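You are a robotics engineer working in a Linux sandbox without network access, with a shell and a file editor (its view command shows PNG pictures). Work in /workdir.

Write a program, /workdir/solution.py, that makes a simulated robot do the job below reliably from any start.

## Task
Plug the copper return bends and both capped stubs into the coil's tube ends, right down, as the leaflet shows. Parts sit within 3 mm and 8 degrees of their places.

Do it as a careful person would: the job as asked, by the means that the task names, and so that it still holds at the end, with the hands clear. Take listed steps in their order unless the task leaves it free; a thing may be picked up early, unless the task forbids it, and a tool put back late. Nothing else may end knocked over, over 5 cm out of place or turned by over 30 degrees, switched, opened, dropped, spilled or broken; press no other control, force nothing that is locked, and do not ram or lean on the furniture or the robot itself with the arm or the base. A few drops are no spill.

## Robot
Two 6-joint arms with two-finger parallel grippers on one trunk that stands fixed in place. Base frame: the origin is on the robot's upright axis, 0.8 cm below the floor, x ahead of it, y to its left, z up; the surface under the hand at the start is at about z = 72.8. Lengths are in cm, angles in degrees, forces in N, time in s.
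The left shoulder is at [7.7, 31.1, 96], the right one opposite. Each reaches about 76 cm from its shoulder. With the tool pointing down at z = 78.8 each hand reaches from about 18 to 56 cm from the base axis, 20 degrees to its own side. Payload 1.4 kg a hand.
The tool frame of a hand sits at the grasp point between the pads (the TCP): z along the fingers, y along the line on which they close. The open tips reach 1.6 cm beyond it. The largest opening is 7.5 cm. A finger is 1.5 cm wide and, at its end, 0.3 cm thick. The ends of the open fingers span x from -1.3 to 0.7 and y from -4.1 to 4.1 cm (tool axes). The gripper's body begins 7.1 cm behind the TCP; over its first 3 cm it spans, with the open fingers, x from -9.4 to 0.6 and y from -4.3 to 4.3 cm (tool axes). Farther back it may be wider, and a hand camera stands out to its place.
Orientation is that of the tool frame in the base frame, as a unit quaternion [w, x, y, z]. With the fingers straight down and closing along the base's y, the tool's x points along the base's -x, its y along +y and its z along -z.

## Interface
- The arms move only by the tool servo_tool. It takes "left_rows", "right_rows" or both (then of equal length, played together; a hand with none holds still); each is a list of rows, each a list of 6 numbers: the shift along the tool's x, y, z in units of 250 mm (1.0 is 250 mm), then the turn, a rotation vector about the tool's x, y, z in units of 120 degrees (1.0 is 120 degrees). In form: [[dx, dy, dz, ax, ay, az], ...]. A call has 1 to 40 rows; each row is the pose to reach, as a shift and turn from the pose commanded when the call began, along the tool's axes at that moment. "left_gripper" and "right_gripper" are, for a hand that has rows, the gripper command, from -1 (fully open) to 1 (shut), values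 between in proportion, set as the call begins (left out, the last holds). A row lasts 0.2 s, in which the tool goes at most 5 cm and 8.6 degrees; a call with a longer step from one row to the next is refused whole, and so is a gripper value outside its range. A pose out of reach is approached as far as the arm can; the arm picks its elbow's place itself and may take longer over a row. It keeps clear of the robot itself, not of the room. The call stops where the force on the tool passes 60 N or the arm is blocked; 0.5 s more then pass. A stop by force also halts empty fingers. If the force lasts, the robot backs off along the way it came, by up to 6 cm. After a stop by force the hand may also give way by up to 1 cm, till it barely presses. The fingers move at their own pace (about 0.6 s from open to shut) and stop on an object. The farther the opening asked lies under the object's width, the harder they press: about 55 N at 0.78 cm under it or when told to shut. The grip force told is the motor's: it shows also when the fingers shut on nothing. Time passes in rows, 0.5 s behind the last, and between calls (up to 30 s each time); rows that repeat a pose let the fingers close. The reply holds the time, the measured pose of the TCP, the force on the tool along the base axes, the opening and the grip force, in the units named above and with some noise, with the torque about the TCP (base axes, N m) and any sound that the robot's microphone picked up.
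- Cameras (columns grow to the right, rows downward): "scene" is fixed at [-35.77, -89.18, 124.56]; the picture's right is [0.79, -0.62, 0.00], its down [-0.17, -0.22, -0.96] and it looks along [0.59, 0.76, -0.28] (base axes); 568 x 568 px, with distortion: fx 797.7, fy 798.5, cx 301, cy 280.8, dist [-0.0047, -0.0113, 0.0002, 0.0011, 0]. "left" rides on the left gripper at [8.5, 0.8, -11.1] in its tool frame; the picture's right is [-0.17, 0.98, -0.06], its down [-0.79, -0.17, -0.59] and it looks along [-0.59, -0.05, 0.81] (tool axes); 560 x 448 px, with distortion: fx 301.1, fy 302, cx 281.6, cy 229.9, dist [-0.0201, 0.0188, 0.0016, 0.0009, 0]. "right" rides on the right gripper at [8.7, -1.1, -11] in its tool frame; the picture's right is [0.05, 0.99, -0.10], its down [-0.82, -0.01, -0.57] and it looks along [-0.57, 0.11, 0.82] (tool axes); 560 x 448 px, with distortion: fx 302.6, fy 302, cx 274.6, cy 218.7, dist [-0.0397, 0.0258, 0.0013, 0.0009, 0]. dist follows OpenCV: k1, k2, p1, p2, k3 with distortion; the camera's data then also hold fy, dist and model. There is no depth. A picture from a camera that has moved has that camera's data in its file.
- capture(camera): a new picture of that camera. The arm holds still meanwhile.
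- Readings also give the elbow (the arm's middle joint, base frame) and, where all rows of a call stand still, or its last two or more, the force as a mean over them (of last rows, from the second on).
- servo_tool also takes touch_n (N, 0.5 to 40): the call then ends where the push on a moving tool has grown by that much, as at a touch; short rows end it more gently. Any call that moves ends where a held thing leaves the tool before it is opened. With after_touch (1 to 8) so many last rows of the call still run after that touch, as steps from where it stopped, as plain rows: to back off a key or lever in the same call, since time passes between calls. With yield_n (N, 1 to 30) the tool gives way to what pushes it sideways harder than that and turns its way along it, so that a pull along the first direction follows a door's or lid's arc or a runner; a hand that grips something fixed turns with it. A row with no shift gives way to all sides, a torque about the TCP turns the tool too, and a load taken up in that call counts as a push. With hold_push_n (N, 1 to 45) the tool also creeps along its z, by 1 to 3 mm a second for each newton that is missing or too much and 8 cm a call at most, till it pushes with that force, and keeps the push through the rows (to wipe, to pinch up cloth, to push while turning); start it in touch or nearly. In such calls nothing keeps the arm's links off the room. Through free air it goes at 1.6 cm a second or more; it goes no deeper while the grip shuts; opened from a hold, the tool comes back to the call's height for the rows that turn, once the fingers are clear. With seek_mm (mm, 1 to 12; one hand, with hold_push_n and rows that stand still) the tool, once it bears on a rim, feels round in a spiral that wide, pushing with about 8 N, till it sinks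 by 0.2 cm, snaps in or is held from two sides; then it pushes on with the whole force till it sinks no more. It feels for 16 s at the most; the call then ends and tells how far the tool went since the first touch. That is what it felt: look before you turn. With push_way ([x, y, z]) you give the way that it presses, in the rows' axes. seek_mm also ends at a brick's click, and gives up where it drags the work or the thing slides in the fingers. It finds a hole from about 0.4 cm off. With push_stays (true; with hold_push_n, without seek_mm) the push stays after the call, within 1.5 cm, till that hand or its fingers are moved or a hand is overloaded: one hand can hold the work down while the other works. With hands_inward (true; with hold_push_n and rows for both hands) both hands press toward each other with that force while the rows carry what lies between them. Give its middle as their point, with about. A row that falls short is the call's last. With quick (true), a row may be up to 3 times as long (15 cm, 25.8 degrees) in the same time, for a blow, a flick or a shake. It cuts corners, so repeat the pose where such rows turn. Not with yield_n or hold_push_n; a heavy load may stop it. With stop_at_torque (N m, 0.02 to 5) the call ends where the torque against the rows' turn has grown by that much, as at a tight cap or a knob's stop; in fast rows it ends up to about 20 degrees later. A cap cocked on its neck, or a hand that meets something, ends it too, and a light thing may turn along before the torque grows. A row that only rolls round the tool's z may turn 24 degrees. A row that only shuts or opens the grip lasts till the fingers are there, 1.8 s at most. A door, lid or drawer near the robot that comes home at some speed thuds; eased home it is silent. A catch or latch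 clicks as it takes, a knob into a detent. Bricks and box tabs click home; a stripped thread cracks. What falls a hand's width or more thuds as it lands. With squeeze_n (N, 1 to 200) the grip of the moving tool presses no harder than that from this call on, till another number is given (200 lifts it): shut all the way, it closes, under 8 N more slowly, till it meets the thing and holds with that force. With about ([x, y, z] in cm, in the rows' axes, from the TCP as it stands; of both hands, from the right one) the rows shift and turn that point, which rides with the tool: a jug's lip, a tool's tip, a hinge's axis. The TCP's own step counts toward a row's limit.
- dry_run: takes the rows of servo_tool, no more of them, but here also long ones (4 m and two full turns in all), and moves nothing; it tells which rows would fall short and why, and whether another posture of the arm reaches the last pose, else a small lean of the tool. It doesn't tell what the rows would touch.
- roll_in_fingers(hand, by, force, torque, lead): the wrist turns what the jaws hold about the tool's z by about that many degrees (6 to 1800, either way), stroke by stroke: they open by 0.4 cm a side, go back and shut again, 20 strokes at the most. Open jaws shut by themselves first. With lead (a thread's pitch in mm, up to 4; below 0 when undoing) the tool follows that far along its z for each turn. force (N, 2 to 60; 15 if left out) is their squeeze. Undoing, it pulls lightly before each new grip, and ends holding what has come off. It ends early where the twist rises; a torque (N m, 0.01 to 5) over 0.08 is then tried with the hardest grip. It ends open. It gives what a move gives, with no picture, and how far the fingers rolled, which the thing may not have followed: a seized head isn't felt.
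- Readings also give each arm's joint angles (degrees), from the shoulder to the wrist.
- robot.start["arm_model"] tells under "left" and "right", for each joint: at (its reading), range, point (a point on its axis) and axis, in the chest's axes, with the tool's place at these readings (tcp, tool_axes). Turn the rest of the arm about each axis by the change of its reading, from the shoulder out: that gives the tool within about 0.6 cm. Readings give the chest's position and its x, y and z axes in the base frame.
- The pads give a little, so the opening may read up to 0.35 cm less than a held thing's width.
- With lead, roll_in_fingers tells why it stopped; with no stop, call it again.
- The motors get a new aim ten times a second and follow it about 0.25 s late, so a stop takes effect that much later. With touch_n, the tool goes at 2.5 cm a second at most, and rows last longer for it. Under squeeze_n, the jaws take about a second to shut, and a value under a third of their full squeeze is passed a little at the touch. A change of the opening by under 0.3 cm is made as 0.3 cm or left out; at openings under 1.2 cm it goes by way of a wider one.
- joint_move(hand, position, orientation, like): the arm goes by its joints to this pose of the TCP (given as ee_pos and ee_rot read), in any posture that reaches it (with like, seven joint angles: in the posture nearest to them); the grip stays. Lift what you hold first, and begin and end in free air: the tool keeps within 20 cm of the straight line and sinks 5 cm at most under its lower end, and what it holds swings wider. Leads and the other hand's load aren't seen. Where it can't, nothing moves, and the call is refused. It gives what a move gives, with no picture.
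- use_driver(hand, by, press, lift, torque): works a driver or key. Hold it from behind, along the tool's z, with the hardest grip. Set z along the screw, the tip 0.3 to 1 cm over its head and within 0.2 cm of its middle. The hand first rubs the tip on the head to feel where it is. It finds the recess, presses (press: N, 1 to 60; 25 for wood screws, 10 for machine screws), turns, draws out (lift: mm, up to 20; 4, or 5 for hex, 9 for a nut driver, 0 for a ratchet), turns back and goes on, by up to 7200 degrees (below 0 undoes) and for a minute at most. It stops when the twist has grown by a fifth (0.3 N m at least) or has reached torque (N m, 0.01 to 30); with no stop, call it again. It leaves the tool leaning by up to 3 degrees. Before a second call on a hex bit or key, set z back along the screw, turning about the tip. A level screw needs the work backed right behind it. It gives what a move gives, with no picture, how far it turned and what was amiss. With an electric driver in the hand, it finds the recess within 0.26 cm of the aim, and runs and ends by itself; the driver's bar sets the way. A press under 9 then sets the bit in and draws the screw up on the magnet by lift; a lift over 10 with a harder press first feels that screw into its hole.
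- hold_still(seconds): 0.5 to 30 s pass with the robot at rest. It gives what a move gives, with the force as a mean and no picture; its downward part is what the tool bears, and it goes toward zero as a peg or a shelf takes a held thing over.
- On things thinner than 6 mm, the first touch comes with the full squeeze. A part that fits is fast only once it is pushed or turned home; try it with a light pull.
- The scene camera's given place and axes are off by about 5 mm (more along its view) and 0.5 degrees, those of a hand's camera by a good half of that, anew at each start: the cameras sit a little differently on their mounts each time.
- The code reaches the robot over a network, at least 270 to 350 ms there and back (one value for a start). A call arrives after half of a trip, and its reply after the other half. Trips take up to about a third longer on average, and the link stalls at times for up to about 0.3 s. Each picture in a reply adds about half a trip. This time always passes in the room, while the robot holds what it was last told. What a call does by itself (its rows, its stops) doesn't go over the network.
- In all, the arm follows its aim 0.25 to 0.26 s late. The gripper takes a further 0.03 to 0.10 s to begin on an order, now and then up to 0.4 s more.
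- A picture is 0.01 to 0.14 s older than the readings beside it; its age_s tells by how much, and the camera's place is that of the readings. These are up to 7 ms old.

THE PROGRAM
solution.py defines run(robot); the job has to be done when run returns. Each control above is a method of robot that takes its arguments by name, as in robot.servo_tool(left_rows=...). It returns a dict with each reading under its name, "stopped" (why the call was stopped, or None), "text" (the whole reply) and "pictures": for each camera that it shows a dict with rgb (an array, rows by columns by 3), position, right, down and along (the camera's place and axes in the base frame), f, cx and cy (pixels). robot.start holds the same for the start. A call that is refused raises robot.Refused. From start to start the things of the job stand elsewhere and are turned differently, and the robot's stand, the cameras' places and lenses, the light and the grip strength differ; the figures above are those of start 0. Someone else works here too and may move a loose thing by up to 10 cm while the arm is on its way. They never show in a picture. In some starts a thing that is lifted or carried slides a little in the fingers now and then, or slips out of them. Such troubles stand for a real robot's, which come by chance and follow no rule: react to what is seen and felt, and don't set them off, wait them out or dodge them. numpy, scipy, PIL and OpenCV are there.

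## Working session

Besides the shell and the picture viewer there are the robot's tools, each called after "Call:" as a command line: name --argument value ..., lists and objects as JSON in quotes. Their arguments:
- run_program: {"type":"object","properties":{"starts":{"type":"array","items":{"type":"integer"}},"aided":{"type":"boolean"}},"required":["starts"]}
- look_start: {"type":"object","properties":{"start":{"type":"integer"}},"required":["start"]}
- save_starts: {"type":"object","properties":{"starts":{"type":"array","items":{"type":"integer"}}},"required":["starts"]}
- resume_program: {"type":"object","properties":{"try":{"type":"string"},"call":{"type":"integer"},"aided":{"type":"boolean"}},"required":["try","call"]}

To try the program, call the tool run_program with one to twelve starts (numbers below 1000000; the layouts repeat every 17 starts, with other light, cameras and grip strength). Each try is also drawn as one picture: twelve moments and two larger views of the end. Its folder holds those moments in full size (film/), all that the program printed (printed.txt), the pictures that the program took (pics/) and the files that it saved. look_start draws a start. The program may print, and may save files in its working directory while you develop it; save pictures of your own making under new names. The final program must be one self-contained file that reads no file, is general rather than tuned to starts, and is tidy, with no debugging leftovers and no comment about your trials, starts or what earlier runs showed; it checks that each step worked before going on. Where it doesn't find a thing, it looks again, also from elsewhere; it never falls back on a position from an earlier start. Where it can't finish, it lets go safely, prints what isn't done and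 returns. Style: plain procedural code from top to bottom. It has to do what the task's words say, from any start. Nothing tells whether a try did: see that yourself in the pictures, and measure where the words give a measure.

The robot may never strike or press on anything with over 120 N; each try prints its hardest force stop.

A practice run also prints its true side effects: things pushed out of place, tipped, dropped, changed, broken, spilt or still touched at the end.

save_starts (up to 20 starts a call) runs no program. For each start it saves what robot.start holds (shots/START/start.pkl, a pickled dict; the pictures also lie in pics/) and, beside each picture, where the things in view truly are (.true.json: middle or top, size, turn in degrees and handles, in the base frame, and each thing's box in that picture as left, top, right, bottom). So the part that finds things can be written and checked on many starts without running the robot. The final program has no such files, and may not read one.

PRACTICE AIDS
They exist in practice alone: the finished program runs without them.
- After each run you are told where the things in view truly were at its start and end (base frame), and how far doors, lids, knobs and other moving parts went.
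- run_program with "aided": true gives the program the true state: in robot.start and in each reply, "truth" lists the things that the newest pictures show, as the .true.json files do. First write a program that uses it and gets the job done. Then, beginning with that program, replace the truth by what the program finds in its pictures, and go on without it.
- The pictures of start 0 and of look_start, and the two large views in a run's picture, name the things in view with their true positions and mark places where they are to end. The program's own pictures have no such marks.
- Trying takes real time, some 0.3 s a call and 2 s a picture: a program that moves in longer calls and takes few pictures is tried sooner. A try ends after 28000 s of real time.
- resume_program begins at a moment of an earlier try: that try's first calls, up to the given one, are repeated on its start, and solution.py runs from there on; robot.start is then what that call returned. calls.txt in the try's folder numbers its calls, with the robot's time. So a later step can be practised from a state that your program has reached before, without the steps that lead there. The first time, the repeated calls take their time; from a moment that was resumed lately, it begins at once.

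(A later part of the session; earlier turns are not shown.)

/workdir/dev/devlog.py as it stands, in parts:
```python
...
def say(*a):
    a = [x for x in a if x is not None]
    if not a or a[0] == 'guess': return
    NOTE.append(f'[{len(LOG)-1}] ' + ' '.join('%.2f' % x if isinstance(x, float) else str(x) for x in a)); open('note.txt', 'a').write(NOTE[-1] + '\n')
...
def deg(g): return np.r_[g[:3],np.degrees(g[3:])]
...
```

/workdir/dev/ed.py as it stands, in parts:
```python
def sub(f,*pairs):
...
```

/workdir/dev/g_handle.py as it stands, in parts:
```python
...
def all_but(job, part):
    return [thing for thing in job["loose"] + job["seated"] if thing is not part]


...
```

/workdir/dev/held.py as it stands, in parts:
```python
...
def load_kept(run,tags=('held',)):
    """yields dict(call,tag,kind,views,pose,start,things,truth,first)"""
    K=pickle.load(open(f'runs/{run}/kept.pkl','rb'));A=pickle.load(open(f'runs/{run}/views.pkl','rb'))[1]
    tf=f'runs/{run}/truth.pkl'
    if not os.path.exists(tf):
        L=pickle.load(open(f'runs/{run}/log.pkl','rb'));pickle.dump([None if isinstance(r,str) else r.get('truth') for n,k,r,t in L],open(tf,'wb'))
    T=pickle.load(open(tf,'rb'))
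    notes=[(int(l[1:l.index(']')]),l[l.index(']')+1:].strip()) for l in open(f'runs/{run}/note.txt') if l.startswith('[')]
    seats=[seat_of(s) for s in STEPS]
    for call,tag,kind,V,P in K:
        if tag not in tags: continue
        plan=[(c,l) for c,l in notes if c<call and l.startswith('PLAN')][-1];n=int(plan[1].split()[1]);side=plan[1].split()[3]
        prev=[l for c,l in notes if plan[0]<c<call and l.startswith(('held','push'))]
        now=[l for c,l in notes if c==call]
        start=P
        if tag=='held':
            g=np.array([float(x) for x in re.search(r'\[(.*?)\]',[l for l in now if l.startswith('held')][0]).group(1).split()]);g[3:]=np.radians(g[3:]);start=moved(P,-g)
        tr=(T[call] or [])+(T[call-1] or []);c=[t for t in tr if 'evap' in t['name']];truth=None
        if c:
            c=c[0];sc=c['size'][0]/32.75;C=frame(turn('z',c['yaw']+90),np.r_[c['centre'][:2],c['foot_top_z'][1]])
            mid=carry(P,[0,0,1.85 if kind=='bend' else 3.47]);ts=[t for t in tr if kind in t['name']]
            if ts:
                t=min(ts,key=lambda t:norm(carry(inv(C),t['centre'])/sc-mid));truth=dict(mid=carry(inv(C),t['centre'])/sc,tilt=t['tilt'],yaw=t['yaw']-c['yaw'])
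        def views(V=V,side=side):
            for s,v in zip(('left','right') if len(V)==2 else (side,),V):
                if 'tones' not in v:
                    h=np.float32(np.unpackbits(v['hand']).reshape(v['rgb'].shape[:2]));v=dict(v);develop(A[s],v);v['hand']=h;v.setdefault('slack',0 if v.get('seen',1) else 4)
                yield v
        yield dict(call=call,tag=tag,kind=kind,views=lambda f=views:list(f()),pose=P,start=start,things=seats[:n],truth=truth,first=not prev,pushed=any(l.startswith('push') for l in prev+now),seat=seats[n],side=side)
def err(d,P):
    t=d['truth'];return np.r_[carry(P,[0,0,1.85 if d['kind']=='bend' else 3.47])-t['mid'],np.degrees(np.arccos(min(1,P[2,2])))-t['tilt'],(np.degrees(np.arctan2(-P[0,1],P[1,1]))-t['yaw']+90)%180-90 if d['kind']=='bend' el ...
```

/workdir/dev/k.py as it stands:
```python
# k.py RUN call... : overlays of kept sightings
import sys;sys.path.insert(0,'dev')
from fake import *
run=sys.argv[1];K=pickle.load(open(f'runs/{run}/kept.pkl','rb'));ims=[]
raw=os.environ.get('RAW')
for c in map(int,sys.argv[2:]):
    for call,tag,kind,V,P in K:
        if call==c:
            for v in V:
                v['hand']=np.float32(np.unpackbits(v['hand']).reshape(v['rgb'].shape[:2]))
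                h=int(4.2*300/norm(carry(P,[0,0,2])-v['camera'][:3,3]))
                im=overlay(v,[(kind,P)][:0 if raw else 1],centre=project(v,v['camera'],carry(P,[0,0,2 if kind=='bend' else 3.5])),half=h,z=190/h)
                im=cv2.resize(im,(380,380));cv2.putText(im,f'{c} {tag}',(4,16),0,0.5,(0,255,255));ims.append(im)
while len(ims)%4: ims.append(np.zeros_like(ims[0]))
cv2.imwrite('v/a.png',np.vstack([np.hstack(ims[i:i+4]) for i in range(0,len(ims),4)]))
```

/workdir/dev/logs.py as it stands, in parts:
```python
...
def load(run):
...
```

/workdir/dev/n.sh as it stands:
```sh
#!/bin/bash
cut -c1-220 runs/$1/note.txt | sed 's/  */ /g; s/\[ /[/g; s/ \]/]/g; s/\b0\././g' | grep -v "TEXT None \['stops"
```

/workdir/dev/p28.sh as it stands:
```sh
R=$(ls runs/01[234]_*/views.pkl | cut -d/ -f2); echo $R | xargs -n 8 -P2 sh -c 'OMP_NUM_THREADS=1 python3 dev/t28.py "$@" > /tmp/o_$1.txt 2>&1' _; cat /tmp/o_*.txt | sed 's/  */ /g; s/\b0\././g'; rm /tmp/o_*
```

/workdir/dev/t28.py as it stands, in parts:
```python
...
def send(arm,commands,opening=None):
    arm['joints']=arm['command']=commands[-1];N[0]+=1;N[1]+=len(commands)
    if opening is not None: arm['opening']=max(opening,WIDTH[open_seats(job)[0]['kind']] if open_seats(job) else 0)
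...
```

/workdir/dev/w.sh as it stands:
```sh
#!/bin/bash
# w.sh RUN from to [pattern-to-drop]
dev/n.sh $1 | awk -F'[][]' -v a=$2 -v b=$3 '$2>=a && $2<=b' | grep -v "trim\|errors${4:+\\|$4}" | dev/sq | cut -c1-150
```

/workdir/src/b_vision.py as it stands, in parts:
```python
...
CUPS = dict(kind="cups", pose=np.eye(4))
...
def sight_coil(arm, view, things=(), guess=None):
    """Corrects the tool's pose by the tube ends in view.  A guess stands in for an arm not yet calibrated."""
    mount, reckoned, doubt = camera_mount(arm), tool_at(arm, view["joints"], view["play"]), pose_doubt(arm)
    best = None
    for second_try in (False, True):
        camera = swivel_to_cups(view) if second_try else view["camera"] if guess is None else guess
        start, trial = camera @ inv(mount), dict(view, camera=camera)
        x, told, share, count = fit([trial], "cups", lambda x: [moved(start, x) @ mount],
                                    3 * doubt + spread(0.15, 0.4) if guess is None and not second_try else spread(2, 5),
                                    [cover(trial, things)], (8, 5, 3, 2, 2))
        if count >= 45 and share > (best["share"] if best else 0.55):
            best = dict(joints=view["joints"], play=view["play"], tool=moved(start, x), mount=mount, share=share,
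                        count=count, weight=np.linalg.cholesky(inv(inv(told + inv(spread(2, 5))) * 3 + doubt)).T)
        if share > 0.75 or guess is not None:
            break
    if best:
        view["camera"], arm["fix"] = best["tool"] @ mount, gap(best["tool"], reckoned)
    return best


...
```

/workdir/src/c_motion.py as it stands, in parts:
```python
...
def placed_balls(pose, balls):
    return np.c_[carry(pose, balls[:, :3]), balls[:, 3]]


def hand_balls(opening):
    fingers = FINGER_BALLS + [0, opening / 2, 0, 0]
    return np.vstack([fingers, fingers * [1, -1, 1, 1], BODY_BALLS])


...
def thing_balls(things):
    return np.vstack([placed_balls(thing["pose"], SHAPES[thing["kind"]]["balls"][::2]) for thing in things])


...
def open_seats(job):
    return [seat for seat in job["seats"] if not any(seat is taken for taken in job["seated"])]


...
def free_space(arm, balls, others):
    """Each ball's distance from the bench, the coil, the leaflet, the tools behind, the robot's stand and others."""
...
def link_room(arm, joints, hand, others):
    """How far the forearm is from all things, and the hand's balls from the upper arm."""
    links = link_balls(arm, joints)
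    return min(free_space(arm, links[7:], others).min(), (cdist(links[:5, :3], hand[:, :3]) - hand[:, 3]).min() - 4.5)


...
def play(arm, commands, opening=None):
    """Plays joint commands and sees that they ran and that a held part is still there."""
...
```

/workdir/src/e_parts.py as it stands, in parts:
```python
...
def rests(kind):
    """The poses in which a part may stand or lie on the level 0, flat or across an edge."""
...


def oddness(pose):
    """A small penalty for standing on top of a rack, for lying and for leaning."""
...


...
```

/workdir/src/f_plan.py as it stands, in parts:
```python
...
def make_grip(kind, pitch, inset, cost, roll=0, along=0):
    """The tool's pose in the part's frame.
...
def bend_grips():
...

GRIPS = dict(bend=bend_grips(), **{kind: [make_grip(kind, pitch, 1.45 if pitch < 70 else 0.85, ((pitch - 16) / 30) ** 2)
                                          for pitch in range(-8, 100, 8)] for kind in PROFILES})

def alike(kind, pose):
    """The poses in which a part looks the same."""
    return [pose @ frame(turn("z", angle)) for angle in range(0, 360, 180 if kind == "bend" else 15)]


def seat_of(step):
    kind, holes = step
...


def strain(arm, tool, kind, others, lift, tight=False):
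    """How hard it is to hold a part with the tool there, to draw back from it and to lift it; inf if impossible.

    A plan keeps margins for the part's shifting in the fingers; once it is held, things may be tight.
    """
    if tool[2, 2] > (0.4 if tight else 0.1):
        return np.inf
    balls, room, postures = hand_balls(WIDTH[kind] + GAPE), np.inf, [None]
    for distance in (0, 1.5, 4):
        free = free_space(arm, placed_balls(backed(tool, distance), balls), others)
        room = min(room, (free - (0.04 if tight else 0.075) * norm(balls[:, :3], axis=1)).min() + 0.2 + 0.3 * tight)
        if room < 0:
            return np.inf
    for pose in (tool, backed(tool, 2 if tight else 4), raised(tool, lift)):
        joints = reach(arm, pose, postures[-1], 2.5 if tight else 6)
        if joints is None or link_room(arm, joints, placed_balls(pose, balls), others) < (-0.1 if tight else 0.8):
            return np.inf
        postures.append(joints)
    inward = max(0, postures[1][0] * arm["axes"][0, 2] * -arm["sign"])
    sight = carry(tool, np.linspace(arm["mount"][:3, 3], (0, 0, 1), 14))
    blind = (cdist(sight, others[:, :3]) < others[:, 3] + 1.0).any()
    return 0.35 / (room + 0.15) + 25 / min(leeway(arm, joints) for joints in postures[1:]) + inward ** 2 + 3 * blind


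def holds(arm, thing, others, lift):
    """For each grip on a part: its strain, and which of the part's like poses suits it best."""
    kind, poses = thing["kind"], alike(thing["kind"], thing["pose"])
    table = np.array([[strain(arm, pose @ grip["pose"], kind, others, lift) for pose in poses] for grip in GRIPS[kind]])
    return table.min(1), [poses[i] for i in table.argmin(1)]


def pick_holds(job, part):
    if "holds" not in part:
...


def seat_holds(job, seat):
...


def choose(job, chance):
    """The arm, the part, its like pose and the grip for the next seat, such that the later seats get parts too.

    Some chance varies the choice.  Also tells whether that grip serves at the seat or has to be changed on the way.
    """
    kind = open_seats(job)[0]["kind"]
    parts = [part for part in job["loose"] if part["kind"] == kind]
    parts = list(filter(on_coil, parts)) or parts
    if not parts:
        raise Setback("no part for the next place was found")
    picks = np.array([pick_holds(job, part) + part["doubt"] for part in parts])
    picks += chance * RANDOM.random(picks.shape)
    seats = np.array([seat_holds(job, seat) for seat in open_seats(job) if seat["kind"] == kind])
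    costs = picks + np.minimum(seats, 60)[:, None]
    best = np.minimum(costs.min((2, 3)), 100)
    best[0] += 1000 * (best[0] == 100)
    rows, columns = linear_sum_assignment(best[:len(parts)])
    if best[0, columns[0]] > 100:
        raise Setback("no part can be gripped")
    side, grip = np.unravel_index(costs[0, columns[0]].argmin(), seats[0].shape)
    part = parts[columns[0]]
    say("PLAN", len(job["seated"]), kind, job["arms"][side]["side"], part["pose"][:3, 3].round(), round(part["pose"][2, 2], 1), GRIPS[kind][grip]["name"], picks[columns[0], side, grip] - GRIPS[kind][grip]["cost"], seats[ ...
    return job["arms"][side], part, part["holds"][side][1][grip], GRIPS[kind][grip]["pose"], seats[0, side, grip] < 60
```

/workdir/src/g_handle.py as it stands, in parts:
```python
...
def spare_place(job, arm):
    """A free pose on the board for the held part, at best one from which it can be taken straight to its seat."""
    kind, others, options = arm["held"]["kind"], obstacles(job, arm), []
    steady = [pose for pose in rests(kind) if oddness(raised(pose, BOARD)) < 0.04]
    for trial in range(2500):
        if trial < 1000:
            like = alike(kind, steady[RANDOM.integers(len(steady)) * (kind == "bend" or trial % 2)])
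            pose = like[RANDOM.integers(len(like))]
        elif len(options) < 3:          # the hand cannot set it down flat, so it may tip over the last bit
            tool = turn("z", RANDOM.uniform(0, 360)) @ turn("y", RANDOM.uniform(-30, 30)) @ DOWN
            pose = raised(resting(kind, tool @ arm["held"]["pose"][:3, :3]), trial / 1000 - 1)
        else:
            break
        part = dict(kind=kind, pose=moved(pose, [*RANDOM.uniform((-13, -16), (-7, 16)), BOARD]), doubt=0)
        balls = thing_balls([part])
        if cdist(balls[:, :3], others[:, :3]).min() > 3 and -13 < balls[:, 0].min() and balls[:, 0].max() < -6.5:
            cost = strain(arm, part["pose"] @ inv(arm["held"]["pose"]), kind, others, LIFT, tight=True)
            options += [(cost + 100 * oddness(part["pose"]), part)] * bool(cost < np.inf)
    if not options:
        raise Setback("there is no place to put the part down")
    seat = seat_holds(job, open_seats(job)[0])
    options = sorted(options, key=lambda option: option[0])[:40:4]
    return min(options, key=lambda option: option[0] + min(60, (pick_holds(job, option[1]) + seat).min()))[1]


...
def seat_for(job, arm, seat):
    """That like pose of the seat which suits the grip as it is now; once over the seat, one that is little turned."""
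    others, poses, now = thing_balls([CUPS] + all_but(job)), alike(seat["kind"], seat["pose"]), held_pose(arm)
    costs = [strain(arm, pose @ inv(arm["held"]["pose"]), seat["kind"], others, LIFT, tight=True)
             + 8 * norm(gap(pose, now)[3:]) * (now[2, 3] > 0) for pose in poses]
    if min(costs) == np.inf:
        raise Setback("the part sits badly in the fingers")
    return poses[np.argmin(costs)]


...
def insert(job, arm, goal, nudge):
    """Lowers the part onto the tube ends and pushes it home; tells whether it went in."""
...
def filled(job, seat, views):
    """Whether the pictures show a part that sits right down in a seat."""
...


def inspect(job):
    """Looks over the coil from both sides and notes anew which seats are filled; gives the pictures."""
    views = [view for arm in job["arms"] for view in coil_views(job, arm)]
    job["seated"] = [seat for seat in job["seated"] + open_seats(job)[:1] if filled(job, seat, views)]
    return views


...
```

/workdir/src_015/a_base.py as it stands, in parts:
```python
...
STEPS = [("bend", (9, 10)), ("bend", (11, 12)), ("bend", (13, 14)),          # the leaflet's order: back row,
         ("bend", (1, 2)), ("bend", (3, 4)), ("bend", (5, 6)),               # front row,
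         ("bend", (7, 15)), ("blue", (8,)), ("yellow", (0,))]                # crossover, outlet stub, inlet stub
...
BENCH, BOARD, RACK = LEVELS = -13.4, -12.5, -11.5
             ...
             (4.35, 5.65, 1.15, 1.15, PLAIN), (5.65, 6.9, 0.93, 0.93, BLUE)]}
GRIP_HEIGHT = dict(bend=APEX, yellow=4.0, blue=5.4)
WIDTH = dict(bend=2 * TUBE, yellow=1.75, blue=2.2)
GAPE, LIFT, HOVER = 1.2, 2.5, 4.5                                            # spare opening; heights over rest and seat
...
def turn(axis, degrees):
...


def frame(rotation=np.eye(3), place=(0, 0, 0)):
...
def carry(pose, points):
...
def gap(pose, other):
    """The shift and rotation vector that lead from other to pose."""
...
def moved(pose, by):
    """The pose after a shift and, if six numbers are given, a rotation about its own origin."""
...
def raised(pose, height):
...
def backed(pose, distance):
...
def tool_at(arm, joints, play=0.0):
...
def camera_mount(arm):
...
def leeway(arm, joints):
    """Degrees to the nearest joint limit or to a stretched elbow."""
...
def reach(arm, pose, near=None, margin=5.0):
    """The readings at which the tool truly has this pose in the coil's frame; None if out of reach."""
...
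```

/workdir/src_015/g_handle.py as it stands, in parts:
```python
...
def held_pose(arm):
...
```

```bash
cd /workdir && python3 dev/k.py 018_start40 417 427; cat > /tmp/t.py <<'EOF'
import sys;sys.path.insert(0,'dev')
from held import *
run='018_start40';A=pickle.load(open(f'runs/{run}/views.pkl','rb'))[1];arm=A['right']
d=[d for d in load_kept(run) if d['call']==427][0];print('err',err(d,d['pose']),d['truth'])
v=d['views']()[1];tool=v['camera']@inv(camera_mount(arm));print('fix',deg(gap(tool,tool_at(arm,v['joints'],v['play']))))
H=inv(tool)@d['pose'];print('in tool: nut',carry(H,[0,0,5.4]),'cap top',carry(H,[0,0,6.9]),'plan',carry(inv(tool)@d['start'],[0,0,5.4]))
others=thing_balls([CUPS]+d['things'])
for p in alike('blue',d['seat']['pose']):
    T=p@inv(H);q=reach(arm,T,margin=-20)
    if q is not None and norm(gap(p,d['pose'])[3:])<.9:
        balls=hand_balls(3.4);free=free_space(arm,placed_balls(T,balls),others)
        print(deg(gap(p,d['pose']))[5].round(),np.degrees(q).round(),leeway(arm,q).round(1),free.min().round(1),link_room(arm,q,placed_balls(T,balls),others).round(1),strain(arm,T,'blue',others,LIFT,True))
print(np.degrees(arm['range']).T)
O=pickle.load(open(f'runs/{run}/open.pkl','rb'));print([O[i].get('right') for i in range(419,436)])
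EOF
python3 /tmp/t.py | dev/sq; grep -h -A7 "PLAN 7" runs/01[568]*/note.txt | grep "grip " | awk '{printf "%s ",$3}'
```

```text
err [-.06 .05 -.03 .23 .] {'mid': array([1.38, 11.33, 5.4]), 'tilt': 1, 'yaw': 156.0}
fix [.83 1.18 -.78 -6.41 5.17 -2.18]
in tool: nut [1.66 -.09 .32] cap top [.84 -.1 -.94] plan [-.15 -. .4]
-17.0 [35. 62. 27. 61. 95. 12.] 10.1 3.9 11.2 inf
-2.0 [34. 60. 32. 58. 86. -2.] 14.8 3.9 11.2 inf
13.0 [33. 62. 28. 61. 77. -16.] 11.1 3.9 11.2 inf
[[-148. -88. 2. -88. 2. -118.]
 [173. 118. 175. 88. 178. 118.]]
[2.33, 2.33, 2.33, 1.82, 1.81, 1.81, None, None, None, 1.81, 1.82, 1.82, 1.82, 1.82, 1.82, 3.42, 3.42]
2.35 2.34 2.16 2.08 2.08 2.19 1.98 1.97 2.38 1.94 2.18 0.84 1.90 2.18 2.07 2.28 1.96 2.01 1.89 2.20 2.26 2.32 2.32 1.96 2.33 1.96 2.17 2.26 2.22 2.39 2.27 
```

View /workdir/v/a.png

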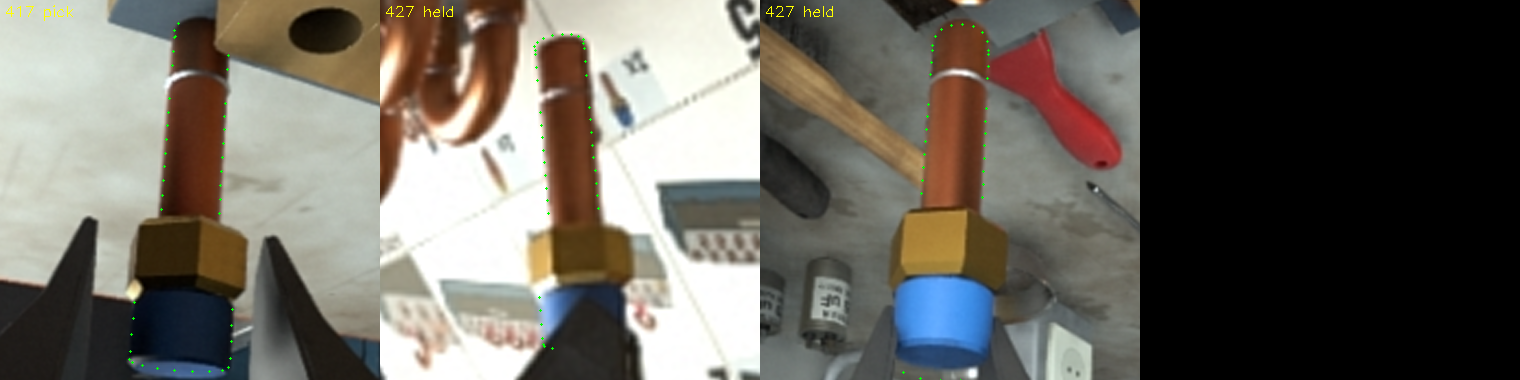

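```bash
cd /workdir && cat > dev/t47.py <<'EOF'
from held import *
R=[]
for run in sorted(f.split('/')[1] for f in glob.glob(sys.argv[1])):
    A=pickle.load(open(f'runs/{run}/views.pkl','rb'))[1]
    for c,t,k,V,P in pickle.load(open(f'runs/{run}/kept.pkl','rb')):
        if len(V)==2 and t=='held':
            for s,v in zip(('left','right'),V):
                if v['seen']:
                    f=deg(gap(v['camera']@inv(camera_mount(A[s])),tool_at(A[s],v['joints'],v['play'])));R.append((*v['seen'],norm(f[:3]),norm(f[3:])))
                    if R[-1][3]>1.6: print(run,c,s,np.array(R[-1]))
                else: R.append((0,0,0,0))
R=np.array(R);print(len(R),'unseen',(R[:,0]==0).mean())
for lo,hi in((45,70),(70,100),(100,150),(150,999)):
    S=R[(R[:,1]>=lo)&(R[:,1]<hi)];print(lo,len(S),np.percentile(S[:,[0,2,3]],[1,50,95,99],axis=0).T.round(2).tolist())
EOF
python3 dev/t47.py 'runs/01[68]*/kept.pkl' | dev/sq | tail -22
cat > dev/t48.py <<'EOF'
from held import *
for run in sys.argv[1:]:
  A=pickle.load(open(f'runs/{run}/views.pkl','rb'))[1];C=[int(l[1:l.index(']')]) for l in open(f'runs/{run}/note.txt') if 'sits badly' in l]
  for d in load_kept(run):
    if d['call'] not in C: continue
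    arm=A[d['side']];v=d['views']()[d['side']=='right'];tool=v['camera']@inv(camera_mount(arm));others=thing_balls([CUPS]+d['things'])
    for H in inv(tool)@d['start'],inv(tool)@d['pose']:
        p=min(alike(d['kind'],d['seat']['pose']),key=lambda p:norm(gap(p,d['pose'])[3:]));T=p@inv(H);balls=hand_balls(2.33);o=[]
        for X in T,backed(T,2),raised(T,LIFT):
            q=reach(arm,X,margin=-30);free=free_space(arm,placed_balls(X,balls),others)
            o.append(None if q is None else (int(leeway(arm,q)),float(free.min().round(1)),int(free.argmin()),float(link_room(arm,q,placed_balls(X,balls),others).round(1))))
        print(run,d['call'],'z',T[:3,2].round(1),o,q is None or np.degrees(q).round())
EOF
python3 dev/t48.py 018_start44 016_start26 | dev/sq; dev/w.sh 018_start44 380 392
```

```text
018_start40 427 right [.55 47. 1.63 8.52]
2332 unseen .0047169811320754715
45 10 [[.57, .84, .92, .93], [.08, .37, 1.12, 1.53], [.24, .65, 5.15, 7.84]]
70 31 [[.72, .8, .9, .91], [.09, .25, .49, .52], [.16, .35, 1.13, 1.44]]
100 365 [[.72, .83, .93, .95], [.04, .15, .37, .43], [.1, .39, .74, .87]]
150 1915 [[.66, .84, .93, .95], [.03, .13, .28, .44], [.07, .31, .63, .82]]
018_start44 382 z [.4 .9 -.2] [(15, .8, 0, 4.4), (14, 1.8, 0, 3.5), (17, 2.8, 0, 4.4)] [4. 13. 157. -63. 35. -60.]
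018_start44 382 z [.5 .8 -.] [(-22, .3, 0, 2.0), (-25, 1.4, 0, .6), (-12, 2.3, 0, 2.0)] [7. 30. 163. -101. 45. -47.]
018_start44 467 z [.7 .6 -.3] [(14, .8, 16, 3.4), (10, 2.0, 15, 1.7), (15, 2.9, 16, 3.4)] [4. 14. 160. -63. 63. 96.]
018_start44 467 z [.8 .5 -.2] [(-16, .8, 16, .9), (-21, 1.4, 15, -1.0), (-6, 2.8, 16, .9)] [9. 30. 165. -95. 73. 97.]
016_start26 139 z [.4 .5 -.8] [(48, 1.1, 0, 10.5), (51, 2.1, 0, 12.4), (44, 2.9, 0, 13.0)] [26. 47. 62. 37. 79. -61.]
016_start26 139 z [.1 .5 -.9] [None, None, None] True
016_start26 249 z [.4 .5 -.8] [(51, 1.1, 0, 10.5), (50, 2.1, 0, 12.3), (51, 2.9, 0, 12.9)] [19. 39. 76. 32. 74. -67.]
016_start26 249 z [. .5 -.9] [None, None, None] True
[380] track left .01 -.15 -.16 .75 False
[382] held [-.42 -.33 .49 -7.59 3.71 8.69] .98 [(.78, 162), (.79, 106)]
[382] SETBACK the part sits badly in the fingers
[383] PUT [-9.64 -5.13 -11.9] .00
[383] SETBACK there is no clear way
[383] PUT [-10.7 -12.45 -11.9] .00
[392] track left .03 -.01 -.03 .71 False
```

```bash
cd /workdir && cat > /tmp/e4.py <<'EOF'
import sys;sys.path.insert(0,'/workdir/dev')
from ed import sub
sub('a_base.py',('blue=5.4)','blue=4.5)'))
sub('b_vision.py',
('''        if count >= 45 and share > (best["share"] if best else 0.55):''','''        likely = guess is not None or norm(gap(moved(start, x), reckoned)[3:]) < np.radians(1.5 + count / 100)
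        if likely and count >= 45 and share > (best["share"] if best else 0.55):'''))
sub('f_plan.py',
(('GRIPS = dict(bend','def alike'),'''def stub_grips(kind):
    return [make_grip(kind, pitch, 1.45 if abs(pitch) < 70 else 0.8, min(((pitch - 16) / 30) ** 2, 6))
            for pitch in [*range(-8, 100, 8), *range(-128, -70, 8)]]


GRIPS = dict(bend=bend_grips(), yellow=stub_grips("yellow"), blue=stub_grips("blue"))


'''),
(('    inward = max(0,','def holds'),'''    inward = max(0, postures[1][0] * arm["axes"][0, 2] * -arm["sign"])
    sight = carry(tool, np.linspace(arm["mount"][:3, 3], (0, 0, 1), 14))
    blind = (cdist(sight, others[:, :3]) < others[:, 3] + 1.0).any()
    stiff = sum(reach(arm, frame(turn(axis, angle) @ tool[:3, :3], tool[:3, 3]), postures[1], 3) is None
                for axis, angle in product("xyz", (-10, 10)))
    limit = min(leeway(arm, joints) for joints in postures[1:])
    return 0.35 / (room + 0.15) + 25 / limit + inward ** 2 + 3 * blind + 1.5 * stiff


'''))
EOF
python3 /tmp/e4.py; cat > dev/t49.py <<'EOF'
# lying stubs: feasibility
import sys,time;sys.path.insert(0,'dev')
import fake
from fake import *
rng=np.random.default_rng(0)
for run in sys.argv[1:]:
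    A=pickle.load(open(f'runs/{run}/views.pkl','rb'))[1];arms=[A['left'],A['right']];arms[0]['partner'],arms[1]['partner']=arms[::-1]
    F=pickle.load(open(f'runs/{run}/parts.pkl','rb'));seats=[seat_of(s) for s in STEPS]
    for n,kind in((7,'blue'),(8,'yellow')):
        job=dict(arms=arms,seated=seats[:n],seats=seats);S=seat_holds(job,seats[n]);o=''
        for k in range(14):
            while 1:
                p=moved(rests(kind)[1+rng.integers(30)],[rng.uniform(-14,-5),rng.uniform(-17,17),BOARD]);b=thing_balls([dict(kind=kind,pose=p)])
                if b[:,0].max()<-6 and b[:,0].min()>-15 and abs(b[:,1]).max()<18: break
            part=dict(kind=kind,pose=p,doubt=0);job['loose']=[part]+[f for f in F if f['kind']=='yellow' and n==7]
            P=pick_holds(job,part);o+='D' if (P+S).min()<99 else 'r' if P.min()<99 else '-'
        print(run,int(arms[0]['errors'][0]),int(arms[0]['errors'][1]),kind,o,[[g['name'][1] for g,s in zip(GRIPS[kind],row) if s<99 and abs(g['name'][1])>60] for row in S])
EOF
(OMP_NUM_THREADS=1 python3 dev/t49.py 016_start{34,18,22,27} > /tmp/a.txt 2>&1 & OMP_NUM_THREADS=1 python3 dev/t49.py 016_start{28,32,20,31} > /tmp/b.txt 2>&1; wait; cat /tmp/a.txt /tmp/b.txt | dev/sq)
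```

```text
016_start34 44 5 blue DDrDDDDrDrD-rD [[64, 72, 80, 88], [64, 72, 80, 88]]
016_start34 44 5 yellow DDDD-DDDDrD-Dr [[64, 72, 80, 88], [64, 72, 80, 88]]
016_start18 49 2 blue D-rDDDDrDDDDDD [[64, 72, 80, 88], [64, 72, 80, 88]]
016_start18 49 2 yellow DDDrDD-rrrrDDr [[64, 72, 80, 88], [64, 72, 80, 88]]
016_start22 55 17 blue D-rDDDDDrrD--r [[64, 72, 80, 88], [80, 88]]
016_start22 55 17 yellow Dr---DDDD-Drrr [[64, 72, 80, 88], [80, 88]]
016_start27 42 -1 blue DDDDDDDDD-D-DD [[64, 72, 80, 88, -72], [64, 72, 80, 88, -72]]
016_start27 42 -1 yellow DDD-rDDDDD-DrD [[64, 72, 80, -72], [64, 72, 80, 88]]
016_start28 58 0 blue DDrDDDDrr-D-rr [[64, 72, 80, 88], [64, 72, 80, 88]]
016_start28 58 0 yellow DDDD-DDDD-D--- [[64, 72, 80, 88], [64, 72, 80, 88]]
016_start32 47 -9 blue D-rDDDDrrDDDDD [[64, 72, 80, 88], [64, 72, 80, 88]]
016_start32 47 -9 yellow DDDrDDDrrrrDDr [[64, 72, 80, 88, -72], [64, 72, 80, 88]]
016_start20 43 14 blue DrDDDDrrDrD--r [[64, 72, 80], [64, 72, 80, 88]]
016_start20 43 14 yellow Dr-DDDDDDDDrrD [[64, 72, -72], [64, 72, 80, 88]]
016_start31 45 17 blue DDDDDDDDD--DDD [[64, 72, 80, -72], [64, 72, 80, 88]]
016_start31 45 17 yellow DDDDrDDDDDrDrD [[64, 72, 80, -72], [64, 72, 80, 88]]
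```

```bash
cd /workdir && cat > /tmp/e5.py <<'EOF'
import sys;sys.path.insert(0,'/workdir/dev')
from ed import sub
sub('f_plan.py',
(('def holds','def choose'),'''def holds(job, thing, round_it, lift):
    """The strain of each arm with each grip on a part or seat; tight grips count only where there are no others.

    It is noted on the thing, along with the like pose that suits each of them best.
    """
    kind, poses, others = thing["kind"], alike(thing["kind"], thing["pose"]), thing_balls([CUPS] + round_it)
    for tight in (False, True):
        if "holds" not in thing:
            table = np.array([[[strain(arm, pose @ grip["pose"], kind, others, lift, tight) for pose in poses]
                               for grip in GRIPS[kind]] for arm in job["arms"]])
            if tight or table.min() < np.inf:
                thing["holds"], thing["likes"] = table.min(2) + 10 * tight, np.array(poses)[table.argmin(2)]
    return thing["holds"]


def pick_holds(job, part):
    return holds(job, part, all_but(job, part), LIFT) + [grip["cost"] for grip in GRIPS[part["kind"]]]


def seat_holds(job, seat):
    return holds(job, seat, job["seats"][:STEPS.index((seat["kind"], seat["holes"]))] + job["seated"], HOVER)


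'''),
('part["holds"][side][1][grip]','part["likes"][side, grip]'))
sub('g_handle.py',
('''    job["seated"] = [seat for seat in job["seated"] + open_seats(job)[:1] if filled(job, seat, views)]
''','''    job["seated"] = [seat for seat in job["seated"] if filled(job, seat, views)]
    while open_seats(job) and filled(job, open_seats(job)[0], views):
        job["seated"].append(open_seats(job)[0])
'''))
EOF
python3 /tmp/e5.py; (OMP_NUM_THREADS=1 python3 dev/t49.py 016_start{34,18,22} > /tmp/a.txt 2>&1 & OMP_NUM_THREADS=1 python3 dev/t49.py 016_start{28,32,20} > /tmp/b.txt 2>&1; wait; cat /tmp/a.txt /tmp/b.txt | dev/sq | cut -d[ -f1)
cat > dev/faults.py <<'EOF'


# ---- practice only: drops parts on purpose to exercise the recovery
_follow, DROPS = follow, {}
def follow(arm, path, opening=None, rest=2):
    rng = DROPS.setdefault('rng', np.random.default_rng(int(abs(arm['tool'][0, 3]) * 1e4)))
    if arm['held'] and rest == 3 and len(path) > 8:
        kind = arm['held']['kind']; DROPS[kind] = DROPS.get(kind, 0) + 1
        when = DROPS.setdefault('when', dict(bend=rng.choice(np.arange(1, 9), 2, replace=False), **{rng.choice(['blue', 'yellow']): [1]}))
        if DROPS[kind] in when.get(kind, []):
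            k = max(1, min(len(path), int(len(path) * rng.uniform(0, 1.15))))
            _follow(arm, path[:k]); say('DROP', kind, k, len(path), held_pose(arm)[:3, 3])
            send(arm, [arm['command']] * 3, 4.0); play(arm, [arm['command']] * 4, 0)
    return _follow(arm, path, opening, rest)
EOF
dev/build.sh dev/faults.py; rm -rf runs/*/pics; OMP_NUM_THREADS=1 python3 dev/t28.py 016_start27 016_start26 | dev/sq
```

```text
016_start34 44 5 blue DDrDDDDrDrDrrD 
016_start34 44 5 yellow DDDD-DDDDrDrDr 
016_start18 49 2 blue D-rDDDDrDDDDDD 
016_start18 49 2 yellow DDDrDDrrrrrDDr 
016_start22 55 17 blue DDrDDDDDrrDDrr 
016_start22 55 17 yellow DrrrrDDDDDDrrr 
016_start28 58 0 blue DDrDDDDrrDDrrr 
016_start28 58 0 yellow DDDDrDDDDDD-DD 
016_start32 47 -9 blue DrrDDDDrrDDDDD 
016_start32 47 -9 yellow DDDrDDDrrrrDDr 
016_start20 43 14 blue DrDDDDrrDrDDrr 
016_start20 43 14 yellow DrDDDDDDDDDrrD 
1770 solution.py
27 9 21 s [171, 1202] angles [66, 93, 104, 113, 114, 113, 42, 74, 74] far 35 x -15
26 9 38 s [185, 1285] angles [94, 89, 98, 94, 101, 88, 40, 68, 70] far 36 x -14
```

```bash
cd /workdir && cat >> dev/t28.py <<'EOF'
    for g in G:
        if g[0]=='PUT' or g[0]=='PLAN' and (g[-1]+g[-2]>7 or os.environ.get('V')): print('     ',*[round(float(x),1) if isinstance(x,float) else x for x in g])
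EOF
sed -i 's#runs/01\[234\]_\*/views.pkl#runs/01[2346]_*/parts.pkl#' dev/p28.sh; time bash dev/p28.sh | sed 's/angles.*//'
```

```text
0 9 24 s [171, 1203] 
10 9 23 s [171, 1217] 
11 9 25 s [173, 1257] 
12 9 27 s [171, 1257] 
13 9 25 s [173, 1250] 
2 9 24 s [170, 1248] 
3 9 24 s [171, 1324] 
4 9 25 s [172, 1312] 
6 9 28 s [175, 1293] 
8 9 24 s [169, 1238] 
9 9 42 s [188, 1363] 
 PLAN 7 blue right [-14. -30. -13.] 1.0 (0, 16, 0, 1.4) .6 inf
 PUT [-12.96 -11.16 -12.5 ] 1.0
1 9 23 s [171, 1215] 
15 9 24 s [169, 1237] 
16 9 23 s [171, 1215] 
5 9 24 s [167, 1307] 
10 9 24 s [171, 1183] 
14 9 25 s [170, 1352] 
4 9 23 s [172, 1317] 
7 9 21 s [171, 1206] 
18 9 20 s [170, 1217] 
19 9 20 s [170, 1197] 
20 9 20 s [171, 1251] 
 6 no part for the next place was found ['choose'] ('right', array([ -6., -31., -13.]), np.float64(1.0), (-24, 42, 0, np.float64(1.2)))
 6 no part for the next place was found ['choose'] ('right', array([ -6., -31., -13.]), np.float64(1.0), (-24, 42, 0, np.float64(1.2)))
 6 no part for the next place was found ['choose'] ('right', array([ -6., -31., -13.]), np.float64(1.0), (-24, 42, 0, np.float64(1.2)))
 6 no part for the next place was found ['choose'] ('right', array([ -6., -31., -13.]), np.float64(1.0), (-24, 42, 0, np.float64(1.2)))
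22 6 13 s [104, 750] 
24 9 20 s [170, 1178] 
26 9 39 s [185, 1292] 
 PLAN 7 blue right [-14. -30. -13.] 1.0 (0, 16, 0, 1.4) .6 inf
 PUT [-12.02 -5.41 -12.5 ] 1.0
27 9 19 s [171, 1188] 
28 9 21 s [172, 1218] 
31 9 20 s [169, 1314] 
32 9 19 s [168, 1196] 
34 9 19 s [170, 1182] 
real	6m8.373s
user	11m59.092s
sys	0m0.420s
```

```bash
cd /workdir && cat > /tmp/e6.py <<'EOF'
import sys;sys.path.insert(0,'/workdir/dev')
from ed import sub
sub('f_plan.py',
(('def stub_grips','GRIPS = dict'),'''def stub_grips(kind):
    """Deep grips from above, shallow ones that reach farther, and grips from the side for a stub that lies."""
    kinds = ((range(-8, 70, 8), 1.45, 0), (range(16, 57, 8), 0.55, 3), ([72, 80, 88, 96, *range(-128, -70, 8)], 0.8, 0))
    return [make_grip(kind, pitch, inset, extra + min(((pitch - 16) / 30) ** 2, 6))
            for pitches, inset, extra in kinds for pitch in pitches]


'''))
sub('g_handle.py',
('options += [(cost + 100 * oddness(part["pose"]), part)] * bool(cost < np.inf)',
 'options += [(cost + 100 * oddness(part["pose"]) + abs(balls[:, 0].mean() + 9), part)] * bool(cost < np.inf)'))
EOF
python3 /tmp/e6.py
cat >> dev/faults.py <<'EOF'
_choose = choose
def choose(job, chance):
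    r = _choose(job, chance); kind = r[1]['kind']
    if kind != 'bend' and kind not in DROPS.get('when', {}) and 'put' not in DROPS:
        DROPS['put'] = 1; return r[:4] + (False,)
    return r
EOF
dev/build.sh dev/faults.py; V=1 OMP_NUM_THREADS=1 python3 dev/t28.py 016_start26 | dev/sq | tail -3
```

```text
1778 solution.py
 PLAN 6 bend right [-3. -29. -13.] 1.0 (24, 12, 0, (1.3)) .6 .9
 PLAN 7 blue right [-14. -30. -13.] 1.0 (0, 56, 0, .6) 1.4 1.2
 PLAN 8 yellow left [-14. -19. -13.] 1.0 (0, 40, 0, 1.4) 1.7 .8
```

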